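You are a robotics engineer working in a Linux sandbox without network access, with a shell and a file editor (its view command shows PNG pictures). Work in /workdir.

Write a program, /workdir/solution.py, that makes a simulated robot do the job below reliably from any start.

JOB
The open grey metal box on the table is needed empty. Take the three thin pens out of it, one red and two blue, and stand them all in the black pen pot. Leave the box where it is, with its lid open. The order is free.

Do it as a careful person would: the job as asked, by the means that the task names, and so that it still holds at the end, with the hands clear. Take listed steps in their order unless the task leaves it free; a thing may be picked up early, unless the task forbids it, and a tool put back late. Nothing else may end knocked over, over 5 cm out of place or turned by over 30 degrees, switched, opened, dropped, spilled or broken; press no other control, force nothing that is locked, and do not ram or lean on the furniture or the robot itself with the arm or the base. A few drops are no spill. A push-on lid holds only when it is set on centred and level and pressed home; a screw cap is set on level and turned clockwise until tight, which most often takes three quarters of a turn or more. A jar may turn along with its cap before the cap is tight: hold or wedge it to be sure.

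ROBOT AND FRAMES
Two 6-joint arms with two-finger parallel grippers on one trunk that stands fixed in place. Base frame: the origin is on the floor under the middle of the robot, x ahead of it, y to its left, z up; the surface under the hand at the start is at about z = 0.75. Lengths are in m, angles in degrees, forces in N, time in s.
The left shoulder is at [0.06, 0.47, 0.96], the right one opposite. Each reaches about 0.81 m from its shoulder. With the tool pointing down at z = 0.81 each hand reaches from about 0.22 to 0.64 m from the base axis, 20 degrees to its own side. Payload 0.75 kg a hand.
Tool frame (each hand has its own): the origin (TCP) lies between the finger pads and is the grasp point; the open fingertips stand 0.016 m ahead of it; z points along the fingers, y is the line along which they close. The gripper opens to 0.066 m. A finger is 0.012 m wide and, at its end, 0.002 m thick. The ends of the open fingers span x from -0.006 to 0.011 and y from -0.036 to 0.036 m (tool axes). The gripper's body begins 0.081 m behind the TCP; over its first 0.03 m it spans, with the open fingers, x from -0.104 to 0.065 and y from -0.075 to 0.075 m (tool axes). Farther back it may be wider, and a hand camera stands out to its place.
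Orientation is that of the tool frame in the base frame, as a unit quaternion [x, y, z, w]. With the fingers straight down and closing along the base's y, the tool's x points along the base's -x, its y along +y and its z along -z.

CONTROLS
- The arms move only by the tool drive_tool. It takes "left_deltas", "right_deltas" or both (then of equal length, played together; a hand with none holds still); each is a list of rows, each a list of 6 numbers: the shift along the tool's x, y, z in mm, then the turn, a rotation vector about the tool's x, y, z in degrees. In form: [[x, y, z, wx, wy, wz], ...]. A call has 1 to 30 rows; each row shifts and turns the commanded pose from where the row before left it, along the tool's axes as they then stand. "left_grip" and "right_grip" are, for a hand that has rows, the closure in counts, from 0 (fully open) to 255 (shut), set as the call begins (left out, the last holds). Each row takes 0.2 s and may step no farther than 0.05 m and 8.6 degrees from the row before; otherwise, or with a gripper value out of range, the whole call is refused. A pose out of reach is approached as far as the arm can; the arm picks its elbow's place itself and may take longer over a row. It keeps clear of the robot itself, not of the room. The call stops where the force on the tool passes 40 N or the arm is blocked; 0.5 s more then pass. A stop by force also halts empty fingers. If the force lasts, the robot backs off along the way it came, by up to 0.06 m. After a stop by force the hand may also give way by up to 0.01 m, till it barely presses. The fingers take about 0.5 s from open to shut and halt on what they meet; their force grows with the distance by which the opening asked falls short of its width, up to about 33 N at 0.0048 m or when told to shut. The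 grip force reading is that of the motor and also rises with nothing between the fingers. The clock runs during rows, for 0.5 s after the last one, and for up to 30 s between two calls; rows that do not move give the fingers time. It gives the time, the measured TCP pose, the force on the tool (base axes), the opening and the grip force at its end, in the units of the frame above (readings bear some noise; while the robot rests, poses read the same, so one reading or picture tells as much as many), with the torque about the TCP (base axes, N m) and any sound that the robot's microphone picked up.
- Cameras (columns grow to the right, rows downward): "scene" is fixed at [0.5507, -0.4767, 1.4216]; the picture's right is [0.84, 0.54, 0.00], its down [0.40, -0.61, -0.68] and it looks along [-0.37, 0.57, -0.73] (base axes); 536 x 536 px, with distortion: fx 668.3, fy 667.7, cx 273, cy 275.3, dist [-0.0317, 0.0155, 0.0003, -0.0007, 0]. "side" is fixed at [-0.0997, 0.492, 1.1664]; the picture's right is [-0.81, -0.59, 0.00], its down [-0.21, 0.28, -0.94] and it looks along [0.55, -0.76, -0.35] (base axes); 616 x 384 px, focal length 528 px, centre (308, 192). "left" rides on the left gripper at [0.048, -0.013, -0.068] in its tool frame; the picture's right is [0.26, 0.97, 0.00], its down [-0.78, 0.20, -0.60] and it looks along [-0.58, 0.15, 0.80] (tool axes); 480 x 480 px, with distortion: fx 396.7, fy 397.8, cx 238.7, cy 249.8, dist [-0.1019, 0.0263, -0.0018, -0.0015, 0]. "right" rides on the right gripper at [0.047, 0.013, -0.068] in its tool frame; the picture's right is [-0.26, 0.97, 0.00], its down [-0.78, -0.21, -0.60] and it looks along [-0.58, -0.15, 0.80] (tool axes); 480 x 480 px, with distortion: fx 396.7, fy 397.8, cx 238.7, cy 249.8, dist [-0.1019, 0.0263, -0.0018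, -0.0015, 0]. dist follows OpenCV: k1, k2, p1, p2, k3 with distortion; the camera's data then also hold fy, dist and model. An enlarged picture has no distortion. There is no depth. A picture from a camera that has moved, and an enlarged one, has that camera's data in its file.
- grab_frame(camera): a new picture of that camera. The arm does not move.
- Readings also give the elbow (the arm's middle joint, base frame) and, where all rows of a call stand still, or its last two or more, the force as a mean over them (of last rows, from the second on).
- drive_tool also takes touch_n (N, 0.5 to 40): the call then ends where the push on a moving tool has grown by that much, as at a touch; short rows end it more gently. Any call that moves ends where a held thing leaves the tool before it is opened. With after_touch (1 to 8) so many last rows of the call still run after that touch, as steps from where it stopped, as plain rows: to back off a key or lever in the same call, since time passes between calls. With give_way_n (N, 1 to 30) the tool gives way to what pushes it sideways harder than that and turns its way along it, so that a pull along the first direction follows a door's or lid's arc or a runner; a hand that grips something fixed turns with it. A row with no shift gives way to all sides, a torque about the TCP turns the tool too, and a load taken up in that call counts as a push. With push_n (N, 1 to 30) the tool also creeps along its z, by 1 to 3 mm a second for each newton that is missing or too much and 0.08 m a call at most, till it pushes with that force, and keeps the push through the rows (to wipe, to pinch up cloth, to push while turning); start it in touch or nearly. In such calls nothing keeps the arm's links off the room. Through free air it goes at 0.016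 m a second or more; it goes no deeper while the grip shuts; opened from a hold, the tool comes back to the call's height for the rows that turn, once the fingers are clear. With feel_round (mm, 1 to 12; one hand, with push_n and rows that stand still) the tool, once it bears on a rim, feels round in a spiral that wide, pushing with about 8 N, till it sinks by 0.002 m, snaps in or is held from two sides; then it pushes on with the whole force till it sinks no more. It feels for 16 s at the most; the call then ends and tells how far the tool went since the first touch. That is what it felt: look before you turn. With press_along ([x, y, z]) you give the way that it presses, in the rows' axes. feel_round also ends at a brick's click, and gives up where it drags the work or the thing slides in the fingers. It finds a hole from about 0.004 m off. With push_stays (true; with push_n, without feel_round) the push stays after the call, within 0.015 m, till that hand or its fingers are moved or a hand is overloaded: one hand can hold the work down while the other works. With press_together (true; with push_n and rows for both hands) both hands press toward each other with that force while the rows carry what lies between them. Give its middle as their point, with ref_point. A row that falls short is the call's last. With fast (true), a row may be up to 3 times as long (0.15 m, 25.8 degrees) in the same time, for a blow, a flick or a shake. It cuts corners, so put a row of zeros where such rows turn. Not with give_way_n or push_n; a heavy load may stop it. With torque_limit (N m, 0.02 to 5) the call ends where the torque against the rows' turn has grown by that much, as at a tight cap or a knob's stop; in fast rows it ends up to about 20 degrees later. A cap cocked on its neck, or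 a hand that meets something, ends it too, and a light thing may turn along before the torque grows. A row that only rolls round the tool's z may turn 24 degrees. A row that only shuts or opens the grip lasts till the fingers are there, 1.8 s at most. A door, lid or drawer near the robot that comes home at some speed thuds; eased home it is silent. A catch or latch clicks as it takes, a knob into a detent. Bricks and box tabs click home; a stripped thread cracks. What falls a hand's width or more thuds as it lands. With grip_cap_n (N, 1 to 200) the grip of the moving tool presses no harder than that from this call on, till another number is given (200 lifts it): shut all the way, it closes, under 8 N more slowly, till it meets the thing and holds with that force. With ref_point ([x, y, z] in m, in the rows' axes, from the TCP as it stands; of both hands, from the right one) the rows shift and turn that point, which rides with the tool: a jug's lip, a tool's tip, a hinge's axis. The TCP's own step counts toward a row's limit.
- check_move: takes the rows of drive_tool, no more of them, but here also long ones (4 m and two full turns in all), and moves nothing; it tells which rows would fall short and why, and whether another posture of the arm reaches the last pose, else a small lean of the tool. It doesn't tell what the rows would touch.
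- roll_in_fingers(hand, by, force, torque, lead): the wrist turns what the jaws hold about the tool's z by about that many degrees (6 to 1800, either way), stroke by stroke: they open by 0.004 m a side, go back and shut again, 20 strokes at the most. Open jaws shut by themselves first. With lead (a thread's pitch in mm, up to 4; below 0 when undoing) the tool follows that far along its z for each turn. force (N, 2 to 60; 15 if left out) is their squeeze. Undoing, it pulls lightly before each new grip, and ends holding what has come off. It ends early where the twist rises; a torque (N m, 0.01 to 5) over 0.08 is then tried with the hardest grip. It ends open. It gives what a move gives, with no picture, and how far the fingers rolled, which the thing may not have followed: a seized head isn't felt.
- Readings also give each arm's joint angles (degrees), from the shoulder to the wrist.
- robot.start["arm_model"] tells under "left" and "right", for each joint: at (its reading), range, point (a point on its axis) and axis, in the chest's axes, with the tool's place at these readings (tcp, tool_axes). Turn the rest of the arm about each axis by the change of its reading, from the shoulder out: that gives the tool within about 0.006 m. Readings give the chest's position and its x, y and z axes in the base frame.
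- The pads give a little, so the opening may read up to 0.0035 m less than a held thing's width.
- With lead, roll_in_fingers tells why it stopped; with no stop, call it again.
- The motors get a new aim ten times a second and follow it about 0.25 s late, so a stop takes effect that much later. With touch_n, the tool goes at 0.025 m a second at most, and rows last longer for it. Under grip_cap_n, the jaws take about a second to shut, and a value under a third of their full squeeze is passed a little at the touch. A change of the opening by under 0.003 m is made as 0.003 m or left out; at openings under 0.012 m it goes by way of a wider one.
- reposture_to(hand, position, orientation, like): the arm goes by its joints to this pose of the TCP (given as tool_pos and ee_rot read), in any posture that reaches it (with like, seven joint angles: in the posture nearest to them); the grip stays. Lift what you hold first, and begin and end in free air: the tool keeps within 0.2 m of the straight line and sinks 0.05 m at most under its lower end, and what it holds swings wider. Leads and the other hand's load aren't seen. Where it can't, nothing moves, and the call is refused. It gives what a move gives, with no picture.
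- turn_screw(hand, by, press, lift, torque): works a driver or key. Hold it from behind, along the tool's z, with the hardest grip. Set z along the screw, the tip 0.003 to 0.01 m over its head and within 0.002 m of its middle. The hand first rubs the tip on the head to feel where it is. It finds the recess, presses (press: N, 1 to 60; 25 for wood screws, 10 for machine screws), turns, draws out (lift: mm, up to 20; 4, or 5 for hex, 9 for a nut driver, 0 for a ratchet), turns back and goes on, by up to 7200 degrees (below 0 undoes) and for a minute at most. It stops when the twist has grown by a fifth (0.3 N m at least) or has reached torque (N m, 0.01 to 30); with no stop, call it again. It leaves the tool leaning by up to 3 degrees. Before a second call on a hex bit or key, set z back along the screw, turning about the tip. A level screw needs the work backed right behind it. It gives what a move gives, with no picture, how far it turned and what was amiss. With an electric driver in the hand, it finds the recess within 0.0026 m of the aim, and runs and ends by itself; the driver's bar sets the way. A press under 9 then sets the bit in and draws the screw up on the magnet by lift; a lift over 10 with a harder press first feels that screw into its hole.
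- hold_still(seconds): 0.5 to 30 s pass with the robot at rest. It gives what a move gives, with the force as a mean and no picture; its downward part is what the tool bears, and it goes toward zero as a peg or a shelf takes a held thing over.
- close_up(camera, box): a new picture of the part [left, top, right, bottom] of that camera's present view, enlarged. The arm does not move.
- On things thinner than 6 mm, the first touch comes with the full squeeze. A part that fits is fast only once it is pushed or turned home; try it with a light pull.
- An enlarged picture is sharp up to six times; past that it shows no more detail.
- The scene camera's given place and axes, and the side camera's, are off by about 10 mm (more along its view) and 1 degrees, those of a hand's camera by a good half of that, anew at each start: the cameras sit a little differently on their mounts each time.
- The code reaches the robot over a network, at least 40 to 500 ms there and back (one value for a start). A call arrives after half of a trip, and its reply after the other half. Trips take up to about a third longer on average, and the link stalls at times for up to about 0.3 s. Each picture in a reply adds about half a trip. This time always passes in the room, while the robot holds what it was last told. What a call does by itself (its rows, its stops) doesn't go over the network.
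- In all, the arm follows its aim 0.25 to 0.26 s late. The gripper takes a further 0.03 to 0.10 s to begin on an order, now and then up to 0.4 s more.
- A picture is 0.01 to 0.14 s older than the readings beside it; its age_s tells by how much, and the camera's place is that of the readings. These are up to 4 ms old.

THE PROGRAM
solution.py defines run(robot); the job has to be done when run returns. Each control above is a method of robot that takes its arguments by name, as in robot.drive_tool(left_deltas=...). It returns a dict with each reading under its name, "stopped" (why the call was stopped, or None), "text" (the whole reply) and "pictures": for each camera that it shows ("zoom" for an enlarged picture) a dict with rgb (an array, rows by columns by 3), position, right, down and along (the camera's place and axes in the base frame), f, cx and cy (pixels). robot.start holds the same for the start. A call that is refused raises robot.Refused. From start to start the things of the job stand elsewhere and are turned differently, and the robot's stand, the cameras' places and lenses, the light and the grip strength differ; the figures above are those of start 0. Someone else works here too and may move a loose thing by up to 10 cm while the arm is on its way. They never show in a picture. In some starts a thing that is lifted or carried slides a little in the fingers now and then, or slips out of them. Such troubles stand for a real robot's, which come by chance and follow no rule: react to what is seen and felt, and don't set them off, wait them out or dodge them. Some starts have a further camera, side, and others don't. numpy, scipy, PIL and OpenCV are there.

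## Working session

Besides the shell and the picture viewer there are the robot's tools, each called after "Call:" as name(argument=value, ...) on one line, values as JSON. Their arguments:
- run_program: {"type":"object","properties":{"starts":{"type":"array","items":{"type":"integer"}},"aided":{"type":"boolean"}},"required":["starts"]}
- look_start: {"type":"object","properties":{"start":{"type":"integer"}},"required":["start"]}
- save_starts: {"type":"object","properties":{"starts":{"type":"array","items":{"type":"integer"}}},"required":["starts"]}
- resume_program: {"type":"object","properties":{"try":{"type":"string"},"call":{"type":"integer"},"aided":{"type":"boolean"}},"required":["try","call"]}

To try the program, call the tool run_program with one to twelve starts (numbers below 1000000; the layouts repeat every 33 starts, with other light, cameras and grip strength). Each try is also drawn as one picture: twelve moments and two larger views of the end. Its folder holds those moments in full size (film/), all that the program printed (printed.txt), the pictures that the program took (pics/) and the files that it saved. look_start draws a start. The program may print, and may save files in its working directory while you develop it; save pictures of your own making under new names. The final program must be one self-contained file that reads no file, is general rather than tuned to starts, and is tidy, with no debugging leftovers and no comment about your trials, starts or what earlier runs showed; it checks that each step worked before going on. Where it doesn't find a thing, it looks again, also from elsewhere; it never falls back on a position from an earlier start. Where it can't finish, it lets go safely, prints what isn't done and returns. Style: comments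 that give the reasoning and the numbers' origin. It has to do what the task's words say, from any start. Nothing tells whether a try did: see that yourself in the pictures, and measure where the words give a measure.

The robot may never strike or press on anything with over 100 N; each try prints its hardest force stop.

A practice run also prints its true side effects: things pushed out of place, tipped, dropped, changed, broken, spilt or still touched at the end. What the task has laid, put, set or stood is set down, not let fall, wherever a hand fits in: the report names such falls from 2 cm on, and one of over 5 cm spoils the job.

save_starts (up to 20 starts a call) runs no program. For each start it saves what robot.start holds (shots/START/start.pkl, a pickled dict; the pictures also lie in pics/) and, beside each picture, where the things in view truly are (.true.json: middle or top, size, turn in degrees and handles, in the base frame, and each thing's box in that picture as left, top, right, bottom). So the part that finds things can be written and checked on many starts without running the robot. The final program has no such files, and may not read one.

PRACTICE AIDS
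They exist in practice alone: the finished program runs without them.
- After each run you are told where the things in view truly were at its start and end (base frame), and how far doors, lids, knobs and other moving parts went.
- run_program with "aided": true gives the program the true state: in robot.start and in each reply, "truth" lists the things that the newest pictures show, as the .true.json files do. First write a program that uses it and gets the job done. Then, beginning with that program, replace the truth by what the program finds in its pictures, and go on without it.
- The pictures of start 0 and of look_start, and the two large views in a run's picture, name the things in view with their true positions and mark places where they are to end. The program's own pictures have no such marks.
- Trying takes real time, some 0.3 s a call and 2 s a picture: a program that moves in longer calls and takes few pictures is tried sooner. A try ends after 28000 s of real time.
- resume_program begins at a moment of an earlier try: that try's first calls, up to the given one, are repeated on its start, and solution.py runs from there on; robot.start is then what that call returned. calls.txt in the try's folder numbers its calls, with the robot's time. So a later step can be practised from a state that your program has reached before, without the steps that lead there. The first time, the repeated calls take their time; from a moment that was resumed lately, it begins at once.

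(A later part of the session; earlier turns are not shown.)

```bash
cd /workdir; cat dev/src/d_plan.py
```

```text
# ---------------------------------------------------------------------------- planning

IMPOSSIBLE = 100.0
PICK_GAP, RELEASE_GAP = 0.032, 0.024  # a pen is 0.010 thick; the rest is room for errors of aim
PICK_LOOKS = (0.13, 0.06)  # from nearer, the box's wall hides the pen
LIFT = 0.08  # clears the box's rim by 3 cm
HOVER = 0.055  # the tip's height over the pot's rim: a pen upright in the pot stands out by 0.046
REST_LEAN = 35 * DEG  # of a pen that reaches from the pot's wall to the opposite rim
RETREAT = 0.11  # from here the hand's camera sees the whole pot between the open fingers
# The table may stand in a corner. Its walls are no nearer than the ends of the robot's platform
# and the table's depth, and things may stand along the one at the back, a 0.12 m basket among them.
WALL_Y, WALL_X, CLUTTER_X, CLUTTER_TOP = 0.61, 0.80, 0.55, TABLE + 0.13

# The tool's tilt toward the pen's tip, the place along the pen, and the tool's lean sideways.
GRASP_RANGE = np.array([[0 * DEG, -0.050, -18 * DEG], [35 * DEG, -0.005, 18 * DEG]])
# A pen that is only to be laid elsewhere may be taken in more ways.
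ANY_GRASP = np.array([[-35 * DEG, -0.055, -30 * DEG], [40 * DEG, 0.045, 30 * DEG]])
# The hand's bearing from the pot, the pen's lean away from the hand and sideways, and the tip's place.
STAND_RANGE = np.array([[-1.7 * np.pi, 0 * DEG, -25 * DEG, -0.026, -0.026],
                        [1.7 * np.pi, 28 * DEG, 25 * DEG, 0.026, 0.026]])


def optimise(cost, bounds, count=2000):
    """Minimise a cost of many candidates at once by narrowing random search."""
    random = np.random.default_rng(0)
    low, high = np.array(bounds)
    candidates = random.uniform(low, high, (2 * count, len(low)))
    for scatter in (0.15, 0.1, 0.06, 0.03, 0.015):
        best = candidates[np.argsort(cost(candidates))[:20]]
        noise = random.normal(size=(count // 2, len(low))) * scatter * (high - low)
        candidates = np.r_[best, np.clip(np.resize(best, noise.shape) + noise, low, high)]
    costs = cost(candidates)
    return candidates[costs.argmin()], costs.min()


def strain(room, ample):
    """Cost of having little room: 0 if it is ample, 1 if there is none, impossible below that."""
    return np.maximum(1 - room / ample, 0) ** 2 + IMPOSSIBLE * (room < 0)


def surface_tool(pen, hold, lean):
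    """The tool's frame at a pen that lies on a surface."""
    return pen @ frame(np.zeros(3), turn(X, lean)) @ np.linalg.inv(hold)


def leaning_pen(bearing, lean):
    """The frame (from the pot's origin) of a pen that leans toward a bearing, across the pot's middle."""
    axes = turn(Z, bearing) @ turn(Y, np.pi / 2 + lean)
    return frame((POT_RIM + POT_FLOOR) / 2 * Z - (PEN_HALF - (POT_RIM - POT_FLOOR) / 2 / np.cos(lean))[..., None] * axes[..., 0], axes)


class Planner:
    """Chooses poses that the arms reach with room to spare. All poses here are true ones."""

    def __init__(self, belief):
        self.belief = belief
        self.lying = {}  # name in the belief: colour
        self.standing = []  # colour and frame (from the pot's origin) of each pen in the pot

    def room(self, points, radii):
        """The least distance of spheres from the box, the pot, the robot's platform and clutter."""
        x, y, z = np.moveaxis(points, -1, 0)
        distances = [block_distance((x, -1, 0.19), (z, -1, 0.835)), WALL_Y - abs(y), WALL_X - x]
        if 'box' in self.belief and 'pot' in self.belief:
            box, pot = self.belief['box'], self.belief['pot']
            back = np.where(y < box[1] - BOX_HALF[1], pot[0] + 0.06, box[0] + 0.1)
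            distances += [box_distance(to_local(box, points)), pot_distance(points - pot[:3]),
                          block_distance((x, np.maximum(back, CLUTTER_X), 9), (z, -1, CLUTTER_TOP))]
        else:
            distances.append(z - (TABLE + 0.24))  # as tall as the lid, wherever that may be
        return (np.min(distances, 0) - radii).min(-1)

    def arm_room(self, arm, joints, spheres):
        tools, elbows = arm.forward(joints)
        points = carried(tools, spheres[:, :3])
        wrists = backed_off(tools, WRIST_TO_TCP)[..., :3, 3]
        forearm = np.stack([share * elbows + (1 - share) * wrists for share in (0.2, 0.4)], -2)
        over_table = (points[..., 2] - spheres[:, 3] - TABLE)[..., spheres[:, 2] < -0.06].min(-1)
        return np.min([self.room(points, spheres[:, 3]), self.room(forearm, 0.05), over_table], 0)

    def room_from_pens(self, spheres, frames, pens):
        room = np.ones(frames.shape[:-2])
        for pen in pens:
            points = carried(np.linalg.inv(pen) @ frames, spheres[:, :3])
            room = np.minimum(room, (pen_distance(points) - spheres[:, 3]).min(-1))
        return room

    def standing_frames(self):
        return [shifted(pen, self.belief['pot'][:3]) for _, pen in self.standing]

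    def lying_frames(self, but=None):
        return [frame_of(self.belief[name]) for name in self.lying if name != but]

    def over_box(self, points, margin=0.0):
        return (abs(to_local(self.belief['box'], points)[..., :2]) < BOX_HALF + margin).all(-1)

    def rest_height(self, points):
        """The height of a pen's axis when it lies at these places: in the box or on the table."""
        return TABLE + PEN_RADIUS + BOX_FLOOR * self.over_box(points)

    def overhang(self, pens):
        """Cost of carrying a pen in front of box and pot, where there may be no table under it."""
        front = min(self.belief['box'][0] - BOX_HALF[0], self.belief['pot'][0] - POT_RADIUS)
        return np.maximum(front + 0.02 - pens[..., 0, 3], 0) / 0.1

    def course_cost(self, arm, tools, gap, ample):
        """Cost of going straight from each of these tool frames (first axis) to the next."""
        joints = arm.inverse(tools)
        whirl = abs(np.diff(joints, axis=0)).max((0, -1), initial=0)  # a roll would pass its stop
        # Some degrees are kept in hand, since the true pose differs from the reading.
        return (strain(joint_margin(joints).min(0) - 4 * DEG, 14 * DEG) + IMPOSSIBLE * (whirl > 90 * DEG)
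                + strain(self.arm_room(arm, joints, hand_spheres(gap)).min(0), ample))

    def surface_cost(self, arm, pen, hold, lean, others):
        """Cost of taking a pen from a surface, or of laying it there."""
        tool = surface_tool(pen, hold, lean)
        tools = np.array([backed_off(tool, PICK_LOOKS[0]), backed_off(tool, 0.03), tool, shifted(tool, LIFT * Z)])
        return (self.course_cost(arm, tools, PICK_GAP, 0.008)
                + np.minimum(strain(self.room_from_pens(hand_spheres(PICK_GAP), tool, others) + 0.004, 0.012), 3)
                + 0.5 * (lean / (15 * DEG)) ** 2)  # leaning lifts one finger off the surface

    def grasp_cost(self, arm, name, grasp):
        return self.surface_cost(arm, frame_of(self.belief[name]), hold_frame(grasp[..., 0], grasp[..., 1]),
                                 grasp[..., 2], self.lying_frames(name))

    def stand_pen(self, stand):
        """The frame of a pen that stands on the pot's floor."""
        bearing, away, sideways, x, y = np.moveaxis(stand, -1, 0)
        axes = turn(Z, bearing) @ turn(X, sideways) @ turn(Y, np.pi / 2 - away)
        tip = self.belief['pot'][:3] + np.stack([x, y, np.full_like(x, POT_FLOOR)], -1)
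        return frame(tip - PEN_HALF * axes[..., 0], axes)

    def stand_tools(self, hold, stand):
        """Tool frames over the pot and at the end of the way in."""
        pen = self.stand_pen(stand)
        tool = pen @ np.linalg.inv(hold)
        tip, rim = carried(pen, PEN_HALF * X[None])[..., 0, :], self.belief['pot'][:3] + POT_RIM * Z
        # The tip starts halfway between the pot's middle and its own place, so as to miss the rim.
        return shifted(tool, (rim - tip) * [0.5, 0.5, 1] + HOVER * Z), tool

    def stand_cost(self, arm, hold, stand):
        (hover, tool), others = self.stand_tools(hold, stand), self.standing_frames()
        way_in = np.array([share * hover + (1 - share) * tool for share in (0.8, 0.6, 0.4, 0.2, 0)]) @ hold
        pen, hand = pen_spheres(), hand_spheres(RELEASE_GAP)
        way_out = np.array([tool, backed_off(tool, 0.03)])
        # Other pens give way to the held one, but a finger on a pen's end would lever it out.
        return (self.course_cost(arm, np.array([hover, tool, backed_off(tool, RETREAT)]), RELEASE_GAP, 0.014)
                + strain(self.room(carried(way_in, pen[:, :3]), PEN_RADIUS).min(0) - 0.003, 0.012)
                + 8 * np.maximum(1 - self.room_from_pens(hand, way_out, others).min(0) / 0.012, 0) ** 2
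                + np.maximum(1 - self.room_from_pens(pen, way_in, others).min(0) / 0.010, 0) ** 2
                # A pen that leans falls on to the rim's far side, out of the way of the next one.
                + strain(stand[..., 1], 20 * DEG))

    def laid_pen(self, lay):
        place = np.stack([lay[..., 0], lay[..., 1], np.zeros_like(lay[..., 0])], -1)
        return frame(place + Z * self.rest_height(place)[..., None], turn(Z, lay[..., 2]))

    def lay_range(self):
        """Place and heading of a pen that is laid down, and the tool's lean.

        Within the rectangle round box and pot there is sure to be table.
        """
        box, pot = self.belief['box'][:2], self.belief['pot'][:2]
        low, high = np.minimum(box - BOX_HALF, pot - POT_RADIUS), np.maximum(box + BOX_HALF, pot + POT_RADIUS)
        return np.array([[*low + 0.03, -np.pi / 2, -18 * DEG], [*high - 0.03, np.pi / 2, 18 * DEG]])

    def takers(self, arms):
        """For each arm its best hold for standing a pen in the pot, and what that costs."""
        plans = [optimise(lambda each: self.stand_cost(arm, hold_frame(each[:, 0], each[:, 1]), each[:, 2:]),
                          np.c_[GRASP_RANGE[:, :2], STAND_RANGE]) for arm in arms]
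        return [(arm, hold_frame(*best[:2]), cost) for arm, (best, cost) in zip(arms, plans)]

    def lay_cost(self, arm, hold, lay, takers, others):
        """Cost of laying a pen down, and of taking it anew with a hold that suits the pot."""
        pen, spheres = self.laid_pen(lay), pen_spheres()
        then = [self.surface_cost(taker, pen, new_hold, 0.0, others) + cost for taker, new_hold, cost in takers]
        return (self.surface_cost(arm, pen, hold, lay[:, 3], others) + np.min(then, 0)
                + strain(self.room(carried(pen, spheres[:, :3]), PEN_RADIUS) - 0.01, 0.02)
                + strain(self.room_from_pens(spheres, pen, others) - 0.02, 0.02))

    def plan_pick(self, arm, name, takers=None):
        """The best grasp for standing the pen in the pot or, given takers, for laying it in their reach."""
        def cost(each):
            hold, rest = hold_frame(each[:, 0], each[:, 1]), each[:, 3:]
            return self.grasp_cost(arm, name, each) + (
                self.lay_cost(arm, hold, rest, takers, self.lying_frames(name)) if takers else self.stand_cost(arm, hold, rest))

        best, least = optimise(cost, np.c_[ANY_GRASP, self.lay_range()] if takers else np.c_[GRASP_RANGE, STAND_RANGE])
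        return best[:3], least

    def plan_stand(self, arm, hold, near=None):
        """The best way to stand a held pen in the pot; near an earlier one, if that is given."""
        bounds = STAND_RANGE.copy()
        if near is not None:
            bounds[:, 0] = near[0] - 15 * DEG, near[0] + 15 * DEG
        return optimise(lambda each: self.stand_cost(arm, hold, each), bounds)

    def looking(self, arm, target, aim):
        """Tool frames from which the hand's camera has a point between the open fingers.

        An aim is the camera's place and the hand's turn about the line of sight.
        """
        eye, sight = aim[..., :3], unit(np.array([-0.45, 0, 1]))
        x, y, z = np.moveaxis(target - eye, -1, 0)
        pitch = np.arctan2(np.hypot(x, y), z) - np.arctan2(sight[0], sight[2])
        axes = turn(Z, np.arctan2(y, x)) @ turn(Y, pitch) @ turn(sight, aim[..., 3])
        return frame(eye - axes @ arm.eye, axes)

    def plan_view(self, arm, target):
        """A tool frame from which the hand's camera looks steeply down on a point."""
        def cost(aims):
            tools, offset = self.looking(arm, target, aims), aims[:, :3] - target
            return (self.course_cost(arm, tools[None], FULL_GAP, 0.05) - 3 * unit(offset)[:, 2] + 3 * offset[:, 2]
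                    + 0.1 * np.linalg.norm(arm.inverse(tools) - arm.joints, axis=-1))

        best, least = optimise(cost, np.c_[target + [[-0.25, -0.25, 0.28], [0.25, 0.25, 0.45]], [-np.pi, np.pi]], 500)
        return self.looking(arm, target, best), least

    def plan_park(self, arm, target, eye):
        """A high tool frame on the arm's own side, looking at a point and least blocking a fixed eye."""
        sights = unit(np.array(list(itertools.product((0.3, 0.45, 0.6), np.linspace(-0.35, 0.35, 8), [TABLE]))) - eye)

        def cost(aims):
            tools = self.looking(arm, target, aims)
            joints, places = arm.inverse(tools), tools[:, :3, 3]
            chain = [places, backed_off(tools, WRIST_TO_TCP)[:, :3, 3], arm.forward(joints)[1], arm.shoulder + 0 * places]
            points = np.concatenate([np.linspace(a, b, 4) for a, b in zip(chain, chain[1:])]) - eye
            misses = np.linalg.norm(np.cross(points[:, :, None], sights), axis=-1).min(0)
            return (self.course_cost(arm, tools[None], FULL_GAP, 0.03) + np.maximum(1 - misses / 0.12, 0).mean(-1)
                    + np.maximum(1 - np.linalg.norm(points, axis=-1).min(0) / 0.2, 0) + 0.1 * abs(aims[:, 3])
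                    + np.maximum(0.4 - abs(places[:, 1]), 0) * 5)  # leaves the table to the other arm

        side = np.sign(arm.shoulder[1])
        bounds = np.sort([[0.2, side * 0.35, 1.1, -1.5], [0.42, side * 0.5, 1.2, 1.5]], 0)
        return self.looking(arm, target, optimise(cost, bounds, 300)[0])

    def plan_route(self, arm, goal, hold):
        """Joint angles from here to a goal, by way of two raised poses, wide of everything."""
        ends, spheres = np.array([arm.joints, goal]), hand_spheres(arm.gap)
        if hold is not None:
            spheres = np.r_[spheres, np.c_[carried(hold, pen_spheres()[::3, :3]), [0.01] * 5]]
        # The ends are given, so only less room than there is at the ends counts against a route.
        least_room = min(self.arm_room(arm, ends, spheres).min() - 0.004, 0.012)

        def corners(each):
            ways = [arm.inverse(shifted(arm.forward(end)[0], each[..., 3 * i:3 * i + 3])) for i, end in enumerate(ends)]
            return np.array([ends[0] + 0 * ways[0], *ways, ends[1] + 0 * ways[0]])

        def cost(each):
            stops = corners(each)
            path = np.concatenate([np.linspace(a, b, n) for a, b, n in zip(stops, stops[1:], (4, 16, 4))])
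            tools = arm.forward(path)[0]
            room = np.minimum(self.arm_room(arm, path, spheres), tools[..., 2, 3] - TABLE - 0.05)
            if self.standing:
                room = np.minimum(room, self.room_from_pens(spheres, tools, self.standing_frames()))
            total = (10 * strain(room - least_room, 0.03).mean(0) + IMPOSSIBLE * (room.min(0) < least_room)
                     + IMPOSSIBLE * (joint_margin(stops[1:3]).min(0) < joint_margin(ends).min().clip(max=0))
                     + np.linalg.norm(np.diff(stops, axis=0), axis=-1).sum(0)
                     + 3 * np.linalg.norm(np.diff(tools[..., :3, 3], axis=0), axis=-1).sum(0))
            return total if hold is None else total + 3 * self.overhang(tools @ hold).max(0)

        best, least = optimise(cost, [[-0.1, -0.1, 0] * 2, [0.1, 0.1, 0.2] * 2], 160)
        if least >= IMPOSSIBLE:
            raise Trouble('there is no clear way for the arm')
        stops = corners(best)
        # Steps of at most 4 deg a joint keep the tool's straight rows close to this path.
        return np.concatenate([np.linspace(a, b, int(abs(b - a).max() / (4 * DEG)) + 2)[1:]
                               for a, b in zip(stops, stops[1:])])
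```

```bash
cd /workdir; sed -n 1,330p dev/src/e_job.py
```

```text
# ---------------------------------------------------------------------------- finding things

def spread(x, y, z, roll, pitch, yaw):
    """Standard deviations of a pose, given in mm and deg."""
    return np.array([x / 1000, y / 1000, z / 1000, roll * DEG, pitch * DEG, yaw * DEG])


# As the robot's description gives them.
FIXED_ERROR, HAND_ERROR = spread(9, 9, 9, 1, 1, 1), spread(7, 7, 7, 3.5, 3.5, 3.5)
MOUNT_ERROR, MOVED = spread(6, 4, 7, 0.5, 0.5, 0.5), spread(55, 55, 0.5, 0.1, 0.1, 10)
EXACT, NUDGED = spread(*[0.01] * 6), spread(4, 4, 0, 0, 0, 1.5)
# Between the pads a pen can slide along itself and swivel, but hardly move sideways.
IN_FINGERS = spread(8, 1.5, 3, 0.1, 7, 2.5)
# Heights of the barrel's two ends when a pen lies across another one or on the box's rim.
PROPS = np.array([[0.015, 0.005], [0.005, 0.015], [0.042, 0.015], [0.015, 0.042], [0.05, 0.05]])

Found = namedtuple('Found', 'match guess sigma')


def axes_in(picture):
    return Rotation.from_matrix(np.c_[picture['right'], picture['down'], picture['along']]).as_matrix()


def is_good(match):
    # Things in plain view reach a share of 0.7 to 1; outlines laid on anything else stay under 0.5.
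    return match.share > 0.55 and match.score > 5


def best_of(finds):
    return max(finds, key=lambda found: found.match.score)


def pen_pose(middle, way):
    return np.r_[middle, 0, -np.arcsin(unit(way)[2]), np.arctan2(way[1], way[0])]


class Eyes:
    """Takes pictures and keeps the belief up to date with them."""

    def __init__(self, robot, table):
        self.robot, self.table, self.belief = robot, table, table.belief
        self.fixed = [name for name in ('scene', 'side') if name in robot.start['pictures']]
        for name in self.fixed:
            self.belief.start(name, 0, FIXED_ERROR)
        for side in ('left', 'right'):
            self.belief.start(side, 0, HAND_ERROR)

    def grab(self, camera):
        return self.robot.grab_frame(camera=camera)['pictures'][camera]

    def calibrate(self, arm):
        """Find where the hand's camera truly sits, from the outline of the fingers."""
        belief, found = Belief(), 0
        belief.start('mount', 0, MOUNT_ERROR)
        belief.start('fingers', 0, EXACT)
        for gap in (0.03, 0.045, 0.022, 0.038):
            arm.set_gap(gap)
            picture = self.grab(arm.side)
            eye = np.array(picture['position'], float)
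            view = View(picture, 'mount', eye, axes_in(picture), eye).within(arm.tool)
            match = Matcher(view, lambda eye, _: finger_outline(eye, arm.gap),
                            *belief.pair('mount', 'fingers')[1:]).best(8000)
            if match.share > 0.8:
                belief.absorb('mount', 'fingers', match)
                found += 1
            if found == 2:
                break
        arm.eye, arm.eye_axes = view.true_pose(belief['mount'])

    def fixed_view(self, camera):
        picture = self.grab(camera)
        eye = np.array(picture['position'], float)
        return View(picture, camera, eye, axes_in(picture), eye)

    def hand_view(self, arm):
        """A picture of the hand's camera, without what the fingers cover."""
        camera = arm.tool @ frame(arm.eye, arm.eye_axes)
        view = View(self.grab(arm.side), arm.side, camera[:3, 3], camera[:3, :3], arm.tool[:3, 3])
        for side in (1, -1):
            front, front_edge, back, back_edge = finger_edges(arm.gap, side)
            corners = [front, back, front + 0.07 * front_edge, back + 0.075 * back_edge,
                       front + 0.07 * front_edge * [1, 0.2, 1]]
            view.cover(view.pixels(np.zeros(12), carried(arm.tool, np.array(corners))))
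        return view

    def still_views(self, arms):
        """Views of the fixed cameras and of these parked hands."""
        yield from map(self.fixed_view, self.fixed)
        yield from map(self.hand_view, arms)

    def pixels(self, view, points):
        return view.pixels(np.r_[self.belief[view.camera], np.zeros(6)], points)

    def unhidden(self, outline_of):
        """An outline without the parts that the box hides."""
        def shape(eye, pose):
            outline = outline_of(eye)
            if 'box' not in self.belief:
                return outline
            points, eye = (to_local(self.belief['box'], to_world(pose, each)) for each in (outline.points, eye))
            return outline.without(behind_box(points, eye))
        return shape

    def pen_shape(self, colour):
        return self.unhidden(lambda eye: pen_outline(eye, colour))

    def fit(self, view, name, shape):
        return Matcher(view, shape, *self.belief.pair(view.camera, name)[1:]).best(2500)

    def seek(self, view, shape, guess, sigma, samples=2500):
        """Look for a thing afresh, round a guess of its pose."""
        trial = copy.deepcopy(self.belief)
        trial.start('new', guess, sigma)
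        return Found(Matcher(view, shape, *trial.pair(view.camera, 'new')[1:]).best(samples), guess, sigma)

    def adopt(self, view, name, found):
        self.belief.start(name, found.guess, found.sigma)
        self.belief.absorb(view.camera, name, found.match)

    def find(self, view, name, far=True):
        """Whether box or pot shows: where it was, where it may have been moved to, or (at first) anywhere."""
        shape = self.unhidden(pot_outline) if name == 'pot' else lambda eye, _: box_outline(eye)
        if name in self.belief:
            near = self.fit(view, name, shape)
            moved = self.seek(view, shape, self.belief[name], MOVED, 6000) if far and near.share < 0.8 else None
            if moved and is_good(moved.match) and moved.match.score > max(near.score + 5, 10):
                self.adopt(view, name, moved)
                return True
            if is_good(near):
                self.belief.absorb(view.camera, name, near)
            return is_good(near)
        places = np.array(list(itertools.product((0.35, 0.5), np.arange(-0.3, 0.31, 0.15), [TABLE])))
        places = places[lookup(view.open, self.pixels(view, places)) > 0]
        for yaw in np.array([0, 35, -35, 70, -70] if name == 'box' else [0]) * DEG if len(places) else []:
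            found = best_of(self.seek(view, shape, np.r_[place, 0, 0, yaw], MOVED, 6000) for place in places)
            # Once more round the result, so that the guess does not pull it aside.
            found = self.seek(view, shape, found.match.mean[6:] * [1, 1, 0, 0, 0, 1] + [0, 0, TABLE, 0, 0, 0], MOVED, 6000)
            if is_good(found.match) and found.match.score > 14:
                self.adopt(view, name, found)
                return True
        return False

    def streaks(self, view, colour):
        """The ends of the streaks of a colour, as they would lie at the height of the box's floor."""
        pot = self.belief['pot'][:3]
        grid = np.stack(np.meshgrid(np.arange(0.15, 0.8, 0.001), np.arange(-0.6, 0.6, 0.001), [TABLE + 0.009]), -1)[:, :, 0]
        outside_pot = copy.copy(view)
        outside_pot.open = view.open.copy()
        ring = turn(Z, np.arange(12) * 30 * DEG) @ X
        outside_pot.cover(self.pixels(view, pot + np.r_[ring * POT_RADIUS, ring * (POT_RADIUS + 0.012) + 0.13 * Z]))
        # Barrels read 0.25 and more, table and box 0.14 at most. Closing bridges the steel ring.
        coloured = (cv2.GaussianBlur(view.channels[colour], (0, 0), 0.7) > 0.2) * outside_pot.open
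        mask = cv2.morphologyEx(lookup(coloured, self.pixels(view, grid)), cv2.MORPH_CLOSE, np.ones((7, 7)))
        _, labels, stats, _ = cv2.connectedComponentsWithStats(mask)
        for label in np.flatnonzero((stats[:, 4] > 120) & (stats[:, 4] < 2500)):  # a barrel is 800 square mm
            points = grid[labels == label]
            middle = points.mean(0)
            along = np.linalg.svd(points - middle, full_matrices=False)[2][0]
            reach, width = (points - middle) @ along, np.ptp(points @ np.cross(Z, along))
            if 0.004 < width < 0.025 and 1.5 * width < np.ptp(reach) < 0.14:
                yield middle + np.outer([reach.min(), reach.max()], along)

    def explain(self, view, colour, ends):
        """The pen that best explains a streak: a flat one, or else one that is propped up."""
        eye, shape = view.true_pose(self.belief[view.camera])[0], self.pen_shape(colour)
        level = self.table.rest_height(ends.mean(0))

        def seek(ends, heights, sigma):
            start, end = eye + (ends - eye) * ((level + heights - eye[2]) / (ends[:, 2] - eye[2]))[:, None]
            # A streak that is too short may be any part of the barrel.
            doubt = 12 + 500 * abs(BARREL_END - BARREL_START - np.linalg.norm(end - start))
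            middle = (start + end - unit(end - start) * (BARREL_START + BARREL_END)) / 2
            return self.seek(view, shape, pen_pose(middle, end - start), sigma + spread(doubt, doubt, 0, 0.1, 0, 7))

        flat = best_of(seek(way, np.zeros(2), spread(0, 0, 0.7, 0, 0.5, 0)) for way in (ends, ends[::-1]))
        if flat.match.share > 0.8 or self.table.over_box(ends, 0.08).sum() == 0:
            return flat
        propped = best_of(seek(way, heights, spread(0, 0, 10, 0, 8, 0)) for way in (ends, ends[::-1]) for heights in PROPS)
        return propped if propped.match.score > flat.match.score + 2 else flat

    def find_pens(self, view):
        """Look anew for lying pens. Returns the names of those that show."""
        lying, seen = self.table.lying, []
        for colour in PENS:
            for found in [self.explain(view, colour, ends) for ends in self.streaks(view, colour)]:
                if is_good(found.match) and found.match.share > 0.62:
                    place = found.match.mean[6:9]
                    same = [name for name in lying if lying[name] == colour and name not in seen
                            and np.linalg.norm(self.belief[name][:3] - place) < 0.03]
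                    name = (same + [next(f'pen {n}' for n in itertools.count() if f'pen {n}' not in lying)])[0]
                    lying[name] = colour
                    self.adopt(view, name, found)
                    seen.append(name)
        return seen

    def track_pen(self, view, name):
        """Whether a lying pen shows about where it was."""
        self.belief.loosen(name, NUDGED)
        match = self.fit(view, name, self.pen_shape(self.table.lying[name]))
        if is_good(match) and match.share > 0.8:
            self.belief.absorb(view.camera, name, match)
            return True
        return name in self.find_pens(view)

    def measure_hold(self, view, held):
        """How the pen sits in the fingers now, or None. The pen is then left out of the view."""
        pen = held.arm.tool @ held.hold
        match = Matcher(view.within(pen), lambda eye, _: pen_outline(eye, held.colour), np.zeros(12),
                        np.diag(np.r_[spread(0.5, 0.5, 0.5, 0.1, 0.1, 0.1), IN_FINGERS] ** 2)).best(4000)
        if not is_good(match):
            return None
        corners = np.array([[x, y, 0] for x in (-PEN_HALF, PEN_HALF) for y in (-0.007, 0.007)])
        view.cover(view.pixels(np.zeros(12), carried(pen @ frame_of(match.mean[6:]), corners)))
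        return held.hold @ frame_of(match.mean[6:])

    def track_held(self, view, held):
        """Whether the held pen shows in another camera's view. If so, it tells the hand's error."""
        origin = frame(held.arm.tool[:3, 3], np.eye(3))
        pen = np.linalg.inv(origin) @ held.arm.tool @ held.hold

        def shape(eye, _):
            outline = pen_outline(carried(np.linalg.inv(pen), eye[None])[0], held.colour)
            outline.points, outline.along = carried(pen, outline.points), outline.along @ pen[:3, :3].T
            return outline

        match = self.fit(view.within(origin), held.arm.side, shape)
        if is_good(match):
            self.belief.absorb(view.camera, held.arm.side, match)
        return is_good(match)

    def pens_in_pot(self, view, colours):
        """Colour and frame (from the pot's origin) of as many of these pens as show in the pot."""
        pot, pens = self.belief['pot'][:3], []
        for colour in colours:
            guesses = [pen_pose(pot + each[:3, 3], each[:3, 0])
                       for each in leaning_pen(np.arange(8) * 45 * DEG, np.array([[REST_LEAN], [8 * DEG]])).reshape(-1, 4, 4)]
            match = best_of(self.seek(view, lambda eye, _: pen_outline(eye, colour), guess, spread(10, 10, 3, 0.1, 8, 22))
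                            for guess in guesses).match
            if match.score > 4:
                ends = to_world(match.mean[6:], np.array([BARREL_START * X, BARREL_END * X]))
                view.cover(view.pixels(np.r_[match.mean[:6], np.zeros(6)], ends))
                pens.append((colour, shifted(frame_of(match.mean[6:]), -pot)))
        return pens


# ---------------------------------------------------------------------------- the job

Held = namedtuple('Held', 'arm colour hold')
ATTEMPTS = 12  # three pens, each perhaps handed over, and some troubles


class Job:
    def __init__(self, robot):
        self.robot, self.belief = robot, Belief()
        self.table = Planner(self.belief)
        self.eyes = Eyes(robot, self.table)
        self.arms = [Arm(robot, 'left'), Arm(robot, 'right')]
        self.parked = {}  # arm: the point that its camera looks at
        self.held = None

    # ---- moving

    def other(self, arm):
        return self.arms[arm is self.arms[0]]

    def true_tool(self, arm):
        error = self.belief[arm.side]
        return frame(arm.tool[:3, 3] + error[:3], axes_of(error) @ arm.tool[:3, :3])

    def move(self, arm, path, **options):
        before = arm.joints
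        self.parked.pop(arm, None)
        stopped = arm.follow(path, **options)
        # The hand's error changes with posture: by about 3 mm and 1 deg over half a radian.
        self.belief.fade(arm.side, 0.997 * np.exp(-((arm.joints - before) ** 2).sum() / 4), HAND_ERROR)
        if stopped:
            raise Trouble(f'the {arm.side} arm was stopped: {stopped}')

    def travel(self, arm, tool):
        """Go to a distant tool frame, where the hand's error is not known yet."""
        hold = self.held.hold if self.held and self.held.arm is arm else None
        self.move(arm, self.table.plan_route(arm, arm.inverse(tool), hold), step=0.045)

    def straight_path(self, arm, tool):
        """Joint angles that take the true tool straight to a frame, or None if it can't get there so."""
        error = self.belief[arm.side]
        shift = tool[:3, 3] - error[:3] - arm.tool[:3, 3]
        twist = Rotation.from_matrix(axes_of(error).T @ tool[:3, :3] @ arm.tool[:3, :3].T).as_rotvec()
        count = int(max(np.linalg.norm(shift) / 0.015, np.linalg.norm(twist) / (3 * DEG))) + 1
        shares = np.linspace(0, 1, count + 1)[1:, None]
        path = arm.inverse(frame(arm.tool[:3, 3] + shares * shift,
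                                 Rotation.from_rotvec(shares * twist).as_matrix() @ arm.tool[:3, :3]))
        steady = abs(np.diff(np.r_[[arm.joints], path], axis=0)).max() < 40 * DEG
        return path if steady and joint_margin(path).min() > -5 * DEG else None

    def slide(self, arm, tool, pressing=False):
        path = self.straight_path(arm, tool)
        if path is None:
            raise Trouble(f'the {arm.side} arm is at the end of its reach')
        self.move(arm, path, pressing=pressing)

    def approach(self, arm, tool):
        """Go to a frame: straight if it is near, else by a planned route. Returns whether it was near."""
        now = self.true_tool(arm)
        near = (np.linalg.norm(tool[:3, 3] - now[:3, 3]) < 0.045
                and Rotation.from_matrix(now[:3, :3].T @ tool[:3, :3]).magnitude() < 25 * DEG
                and self.straight_path(arm, tool) is not None)
        (self.slide if near else self.travel)(arm, tool)
        return near

    def lower(self, arm, tools):
        """Go down through these frames till the hand is held up. Returns its height over the last one.

        The arm is a spring of about 1 N/mm that lags by 6 mm at most in free air.
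        """
        for tool in tools:
            self.slide(arm, tool, pressing=True)
            if self.true_tool(arm)[2, 3] > tool[2, 3] + 0.008:
                break
        self.move(arm, arm.joints[None], pressing=True)  # takes the push off
        return self.true_tool(arm)[2, 3] - tools[-1][2, 3]

    def park(self, arm):
        """Take an empty hand out of the way, to watch the pot from there."""
        target = self.belief['pot'][:3] + POT_RIM * Z if 'pot' in self.belief else np.array([0.43, 0, TABLE + 0.05])
        if arm not in self.parked or np.linalg.norm(self.parked[arm] - target) > 0.12:
            self.travel(arm, self.table.plan_park(arm, target, np.array(self.robot.start['pictures']['scene']['position'])))
            arm.set_gap(FULL_GAP)
```

```bash
cd /workdir; sed -n 330,530p dev/src/e_job.py; cat dev/src/z_dev.py; cat dev/say.sh; cat dev/lv.py
```

```text
            arm.set_gap(FULL_GAP)
            self.parked[arm] = target

    # ---- looking round

    def close_views(self):
        """Views of the hands' cameras from place after place over the table."""
        targets = [self.belief[name][:3] for name in ('box', 'pot') if name in self.belief]
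        targets += [np.array([x, y, TABLE]) for y in (0.0, 0.2, -0.2, 0.4, -0.4) for x in (0.35, 0.55)]
        for target in targets:
            tool, cost, arm = min(((*self.table.plan_view(arm, target), arm) for arm in self.arms), key=lambda plan: plan[1])
            if cost < IMPOSSIBLE:
                self.park(self.other(arm))
                self.travel(arm, tool)
                yield self.eyes.hand_view(arm)

    def survey(self):
        """Find the box, the pot and the pens that still lie about."""
        table, unseen = self.table, ['box', 'pot']
        for arm in self.arms:
            self.park(arm)
        table.lying.clear()
        all_stand = len(table.standing) == sum(PENS.values())
        for view in itertools.chain(self.eyes.still_views(self.arms), [] if all_stand else self.close_views()):
            unseen = [name for name in ('box', 'pot') if not self.eyes.find(view, name) and name in unseen]
            if not unseen and self.eyes.find_pens(view):
                return

    # ---- handling pens

    def check_held(self, arm):
        # A pen is 0.010 m thick, 0.012 with its clip, and the pads give by up to 0.0035.
        if not 0.004 < arm.gap < 0.016:
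            raise Trouble(f'there is no pen in the {arm.side} hand')

    def choose(self, arms, names):
        """The easiest pick: one that leads straight to the pot if there is any."""
        for relay in (False, True):
            takers = self.table.takers(self.arms) if relay else None
            plans = [(*self.table.plan_pick(arm, name, takers), arm, name) for name in names for arm in arms]
            grasp, cost, arm, name = min(plans, key=lambda plan: plan[1])
            if cost < IMPOSSIBLE:
                return arm, name, grasp
        raise Trouble('no hand can take a pen')

    def look_at_pen(self, arm, name):
        view = self.eyes.hand_view(arm)
        self.belief.loosen('box', NUDGED / 2)
        if not self.eyes.find(view, 'box') and self.table.over_box(self.belief[name][:3]):
            raise Trouble('the box is not where it was')
        if not self.eyes.track_pen(view, name):
            raise Trouble('the pen is not where it was')

    def pick(self):
        """Take one of the lying pens and lift it."""
        def tool():
            return surface_tool(frame_of(self.belief[name]), hold_frame(*grasp[:2]), grasp[2])

        arm, name, grasp = self.choose(self.arms, self.table.lying)
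        self.park(self.other(arm))
        arm.set_gap(PICK_GAP)
        self.travel(arm, backed_off(tool(), PICK_LOOKS[0]))
        for _ in range(3):
            self.look_at_pen(arm, name)
            if self.table.grasp_cost(arm, name, grasp) > 3:
                grasp = self.choose([arm], [name])[2]
            if np.linalg.norm(backed_off(tool(), PICK_LOOKS[0])[:3, 3] - self.true_tool(arm)[:3, 3]) < 0.035:
                break
            self.approach(arm, backed_off(tool(), PICK_LOOKS[0]))
        self.slide(arm, backed_off(tool(), PICK_LOOKS[1]))
        self.look_at_pen(arm, name)
        self.slide(arm, backed_off(tool(), 0.018))
        # The fingertips must get past the pen's middle, so they are sent a little into what it lies on.
        self.lower(arm, [shifted(tool(), -0.005 * Z)])
        arm.set_gap(0)
        self.check_held(arm)
        self.held = Held(arm, self.table.lying.pop(name), hold_frame(*grasp[:2]))
        self.slide(arm, shifted(tool(), LIFT * Z))

    def look_at_hand(self):
        """Check the held pen. Returns the view past it."""
        self.check_held(self.held.arm)
        view = self.eyes.hand_view(self.held.arm)
        hold = self.eyes.measure_hold(view, self.held)
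        if hold is not None:
            self.held = self.held._replace(hold=hold)
        return view

    def watch(self):
        """Measure pot and held pen together, so that the errors of hand and cameras drop out."""
        own, pot_seen, pen_seen = self.look_at_hand(), 0, 0
        self.belief.loosen('pot', NUDGED)
        for view in self.eyes.still_views([self.other(self.held.arm)]):
            pot_seen += self.eyes.find(view, 'pot')
            pen_seen += self.eyes.track_held(view, self.held)
            if min(pot_seen, pen_seen) >= 2:
                break
        if not pot_seen:
            raise Trouble('the pot is not in sight')
        if not pen_seen and not self.eyes.find(own, 'pot', far=False):
            raise Trouble('the pen does not show together with the pot')

    def stand(self, stand):
        """Stand the held pen in the pot."""
        table, (arm, colour, _) = self.table, self.held
        self.travel(arm, table.stand_tools(self.held.hold, stand)[0])
        for _ in range(4):
            self.watch()
            stand, cost = table.plan_stand(arm, self.held.hold, near=stand)
            if cost >= IMPOSSIBLE:
                raise Trouble('the pot is out of reach from this side')
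            hover, tool = table.stand_tools(self.held.hold, stand)
            if self.approach(arm, hover):
                break
        else:
            raise Trouble('the pen does not come to rest over the pot')
        depths = np.array([0.012, 0.032, 0.052, 0.072, POT_RIM - POT_FLOOR])
        short = self.lower(arm, [shifted(hover, (tool - hover)[:3, 3] * share) for share in (depths + HOVER) / (depths[-1] + HOVER)])
        self.check_held(arm)
        if short > 0.04:  # from there on it would slide down along the pen that is in its way
            raise Trouble('something is in the way in the pot')
        arm.set_gap(RELEASE_GAP)
        self.held = None
        table.standing.append((colour, shifted(table.stand_pen(stand), -self.belief['pot'][:3])))
        self.slide(arm, backed_off(self.true_tool(arm), RETREAT))
        arm.set_gap(FULL_GAP)
        view = self.eyes.hand_view(arm)
        self.belief.loosen('pot', NUDGED)
        if self.eyes.find(view, 'pot'):
            pens = self.eyes.pens_in_pot(view, [colour for colour, _ in table.standing])
            if len(pens) == len(table.standing):
                table.standing = pens

    def lay_down(self):
        """Lay the held pen where it can be taken with a hold that suits the pot."""
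        table, (arm, _, hold) = self.table, self.held
        takers = table.takers(self.arms)
        lay, cost = optimise(lambda each: table.lay_cost(arm, hold, each, takers, table.lying_frames()), table.lay_range())
        tool = surface_tool(table.laid_pen(lay), hold, lay[3])
        self.travel(arm, shifted(tool, LIFT * Z))
        self.slide(arm, shifted(tool, 0.02 * Z))
        self.lower(arm, [shifted(tool, height * Z) for height in np.arange(0.004, -0.03, -0.007)])
        arm.set_gap(PICK_GAP)
        self.held = None
        table.lying.clear()
        self.slide(arm, backed_off(tool, PICK_LOOKS[0]))

    def put_away(self):
        self.look_at_hand()
        stand, cost = self.table.plan_stand(self.held.arm, self.held.hold)
        if cost < IMPOSSIBLE:
            self.stand(stand)
        else:
            self.lay_down()

    def recover(self):
        """Get the hands clear after a trouble, keeping a pen that is still held."""
        self.table.lying.clear()
        if self.held and self.held.arm.gap < 0.004:
            self.held = None
        for arm in self.arms:
            if arm not in self.parked:
                if not self.held:
                    arm.set_gap(PICK_GAP)
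                for height in (0.10, 0.05, 0.02):
                    path = self.straight_path(arm, shifted(self.true_tool(arm), height * Z))
                    if path is not None:
                        self.move(arm, path)
                        break

    def do(self):
        for arm in self.arms:
            self.eyes.calibrate(arm)
        troubled = False
        for _ in range(ATTEMPTS):
            try:
                if troubled:
                    self.recover()
                troubled = False
                if not self.held:
                    if not self.table.lying:
                        self.survey()
                    if not self.table.lying:
                        break
                    self.pick()
                self.put_away()
            except Trouble:
                troubled = True


def run(robot):
    Job(robot).do()


# ======== development only
import pickle, time, traceback, os
_out = open('say.txt', 'w', buffering=1)
def say(*a): print(*a, file=_out)
np.set_printoptions(precision=1, suppress=True, linewidth=220)
_U = np.r_[[1e3] * 3, [57.3] * 3]
_log, _views, _ctx = [], [], dict(truth=None, t0=time.time(), clock=0)
class _Spy:
    def __init__(s, robot):
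        s._r = robot; s.start = robot.start; s.Refused = robot.Refused; _log.append(('start', {}, robot.start))
    def __getattr__(s, name):
        def call(**kw):
            r = getattr(s._r, name)(**kw); _log.append((name, kw, r)); _ctx['clock'] = r.get('clock', _ctx['clock'])
            if r.get('truth'): _ctx['truth'] = r['truth']
            if r.get('stopped'): say('   STOPPED', r['stopped'])
            for l in r.get('text', '').split('\n'):
                if 'leant' in l or 'touch' in l: say('   NOTE', l); _ctx.setdefault('troubles', []).append(f'{len(_log) - 1}:{l[:60]}')
            if r.get('sound') or 'sound' in r.get('text', '') : say('   SOUND', [l for l in r['text'].split('\n') if 'sound' in l])
            return r
        return call
def _wrap(cls, name, after):
    f = getattr(cls, name)
    def g(s, *a, **k):
        r = f(s, *a, **k); after(s, r, *a, **k); return r
    setattr(cls, name, g)
def _enter(cls, name, text):
    f = getattr(cls, name)
    def g(s, *a, **k):
        say(f'[{len(_log) - 1} t={_ctx["clock"]:.0f}] {name}', text(s, *a, **k)); return f(s, *a, **k)
    setattr(cls, name, g)
def _canvas(v):
    if not _views or _views[-1][0] is not v:
        _flush()
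        im = np.clip(v.rgb[..., ::-1] * 1.4, 0, 255).astype(np.uint8).copy(); im[v.open == 0] = im[v.open == 0] * 0.7
        _views.append((v, im, len(_log) - 1))
    return _views[-1][1]
def _flush():
    while _views:
        v, im, n = _views.pop(); cv2.putText(im, f'{n} {v.camera}', (4, 16), 0, 0.55, (0, 255, 255), 2); cv2.imwrite(f'v{n:03d}.jpg', im)
def _matched(s, m, samples):
    im = _canvas(s.view); d = np.linalg.solve(s.root, m.mean - s.mean); s.trace(d)
    if m.score > 3:
        for u in s.pixels(d):
            if np.abs(u).max() < 2000: cv2.circle(im, tuple(int(x) for x in np.round(u * 8)), 6, (0, 255, 0) if is_good(m) else (255, 0, 255), -1, cv2.LINE_AA, 3)
        say(f'   fit@{len(_log) - 1} {s.view.camera} {sorted(set(s.outline.kinds))[-1] if len(s.outline.kinds) else ""} sc {m.score:.1f} sh {m.share:.2f} chi {np.linalg.norm(d):.1f} cam', m.mean[:6] * _U, 'obj', m.mean[6:] * _U)
    else: say(f'   fit@{len(_log) - 1} none {m.score:.1f} {m.share:.2f}')
_wrap(Matcher, 'best', _matched)
def _followed(s, r, path, **k):
    want = s.forward(path[-1])[0]
    say(f'   go@{len(_log) - 1} {s.side} n{len(path)} p', s.tool[:3, 3] * 1e3, 'err', (s.tool[:3, 3] - want[:3, 3]) * 1e3, 'dq', (s.joints - path[-1]) / DEG, 'q', np.round(s.joints / DEG).astype(int), 'lead', s.lead / DEG, 'F', _log[-1][2][s.side + '_force'], 'gap', s.gap)
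_wrap(Arm, 'follow', _followed)
_wrap(Arm, 'set_gap', lambda s, r, g: say(f'   gap@{len(_log) - 1}', s.side, g, '->', s.gap))
_wrap(Planner, 'plan_stand', lambda s, r, *a, **k: say('   plan_stand', r[0] * [57.3, 57.3, 57.3, 1e3, 1e3], 'cost %.2f' % r[1]))
_wrap(Planner, 'plan_pick', lambda s, r, arm, name, taker=None: r[1] < 100 and say('   plan_pick', arm.side, name, bool(taker), r[0] * [57.3, 1e3, 57.3], 'cost %.2f' % r[1]))
def _truth(s, r, *a, **k):
    if _ctx['truth']: say('   truth', [(t['name'][-3:], t['centre'], t['yaw'], t['tilt']) for t in _ctx['truth'] if t['name'] in ('pen', 'pen pot', 'cash box') and 'centre' in t]); _ctx['truth'] = None
_wrap(Eyes, 'grab', _truth)
_wrap(Job, 'choose', lambda s, r, *a: say('   CHOSE', r[0].side, r[1], s.table.lying[r[1]], s.belief[r[1]] * _U, r[2] * [57.3, 1e3, 57.3]))
_wrap(Job, 'lower', lambda s, r, *a: say('   LOWERED short %.1f' % (r * 1e3)))
_wrap(Job, 'watch', lambda s, r: say('   WATCHED pen', (s.true_tool(s.held.arm) @ s.held.hold)[:3, 3] * 1e3, 'pot', s.belief['pot'][:2] * 1e3))
_wrap(Eyes, 'pens_in_pot', lambda s, r, v, c: say('   INPOT', len(r), 'of', len(c), [(c, (f[:3, 3] + s.belief['pot'][:3]) * 1e3, round(np.arccos(-f[2, 0]) / DEG), round(np.arctan2(f[1, 0], f[0, 0]) / DEG)) for c, f in r]))
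_wrap(Eyes, 'find_pens', lambda s, r, v: say('   PENS', [(n, s.table.lying[n], s.belief[n] * _U) for n in r]))
for _n in ('pick', 'stand', 'lay_down', 'survey', 'recover', 'put_away'):
    if hasattr(Job, _n): _enter(Job, _n, lambda s, *a, **k: '')
_init = Trouble.__init__
def _trouble(s, *a): say(f'[{len(_log) - 1}] TROUBLE', *a); _ctx.setdefault('troubles', []).append(f'{len(_log) - 1}:{a[0][:60]}'); _init(s, *a)
Trouble.__init__ = _trouble
_run = run
def run(robot):
    try: _run(_Spy(robot))
    except Exception:
        say(traceback.format_exc()); print(traceback.format_exc()[-300:])
    finally:
        _flush(); pickle.dump(_log, open('log.pkl', 'wb'))
        print(f'calls {len(_log) - 1} clock {_ctx["clock"]:.0f} real {time.time() - _ctx["t0"]:.0f}', _ctx.get('troubles', ''))
#!/bin/sh
# condensed log: dev/say.sh RUN [from-line pattern]
grep -v -e '^   truth' -e 'fit@[0-9]* none' -e ' mount ' -e '^  File' -e '^    [~^ ]*$' /workdir/runs/$1/say.txt | cut -c1-${2:-200}
# views out of new-format logs, through the program's own classes
import sys,pickle,glob,json,time
sys.path.insert(0,'/workdir/dev')
exec(''.join(open(f).read() for f in sorted(glob.glob('/workdir/dev/src/[a-e]_*.py'))))
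from mont import mont
np.set_printoptions(precision=1,suppress=True,linewidth=200)
U=np.r_[[1e3]*3,[57.3]*3]
class Replay:
    def __init__(s,log): s.log=log;s.start=log[0][2];s.i=0
    def drive_tool(s,**k): s.i+=1;return s.log[s.i][2]
    def grab_frame(s,camera):
        s.i+=1;return s.log[s.i][2]
def load(run):
    log=pickle.load(open(f'/workdir/runs/{run}/log.pkl','rb'));r=Replay(log);job=Job(r)
    for arm in job.arms: job.calibrate(arm)
    return job,log
def view_at(job,log,i,hold=None):
    j=i
    while 'left_tool_pos' not in log[j][2]: j-=1
    for a in job.arms:a.read(log[j][2])
    job.robot.i=i-1;cam=log[i][1]['camera']
    return job.fixed_view(cam) if cam in job.fixed else job.hand_view(job.arms[cam=='right'],hold)
def truth(log,i,name): return [t for t in log[i][2].get('truth') or [] if t['name']==name and 'centre' in t]
def draw(v,shape,state,im=None,col=(0,255,0)):
    if im is None:
        im=np.clip(v.rgb[...,::-1]*1.5,0,255).astype(np.uint8).copy();im[v.open==0]//=2
    o=shape(to_local(state[6:],v.true_pose(state[:6])[0]),state[6:])
    for u in v.pixels(state,o.points):
        if np.abs(u).max()<2000:cv2.circle(im,tuple(int(x) for x in np.round(u*8)),6,col,-1,cv2.LINE_AA,3)
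    return im
```

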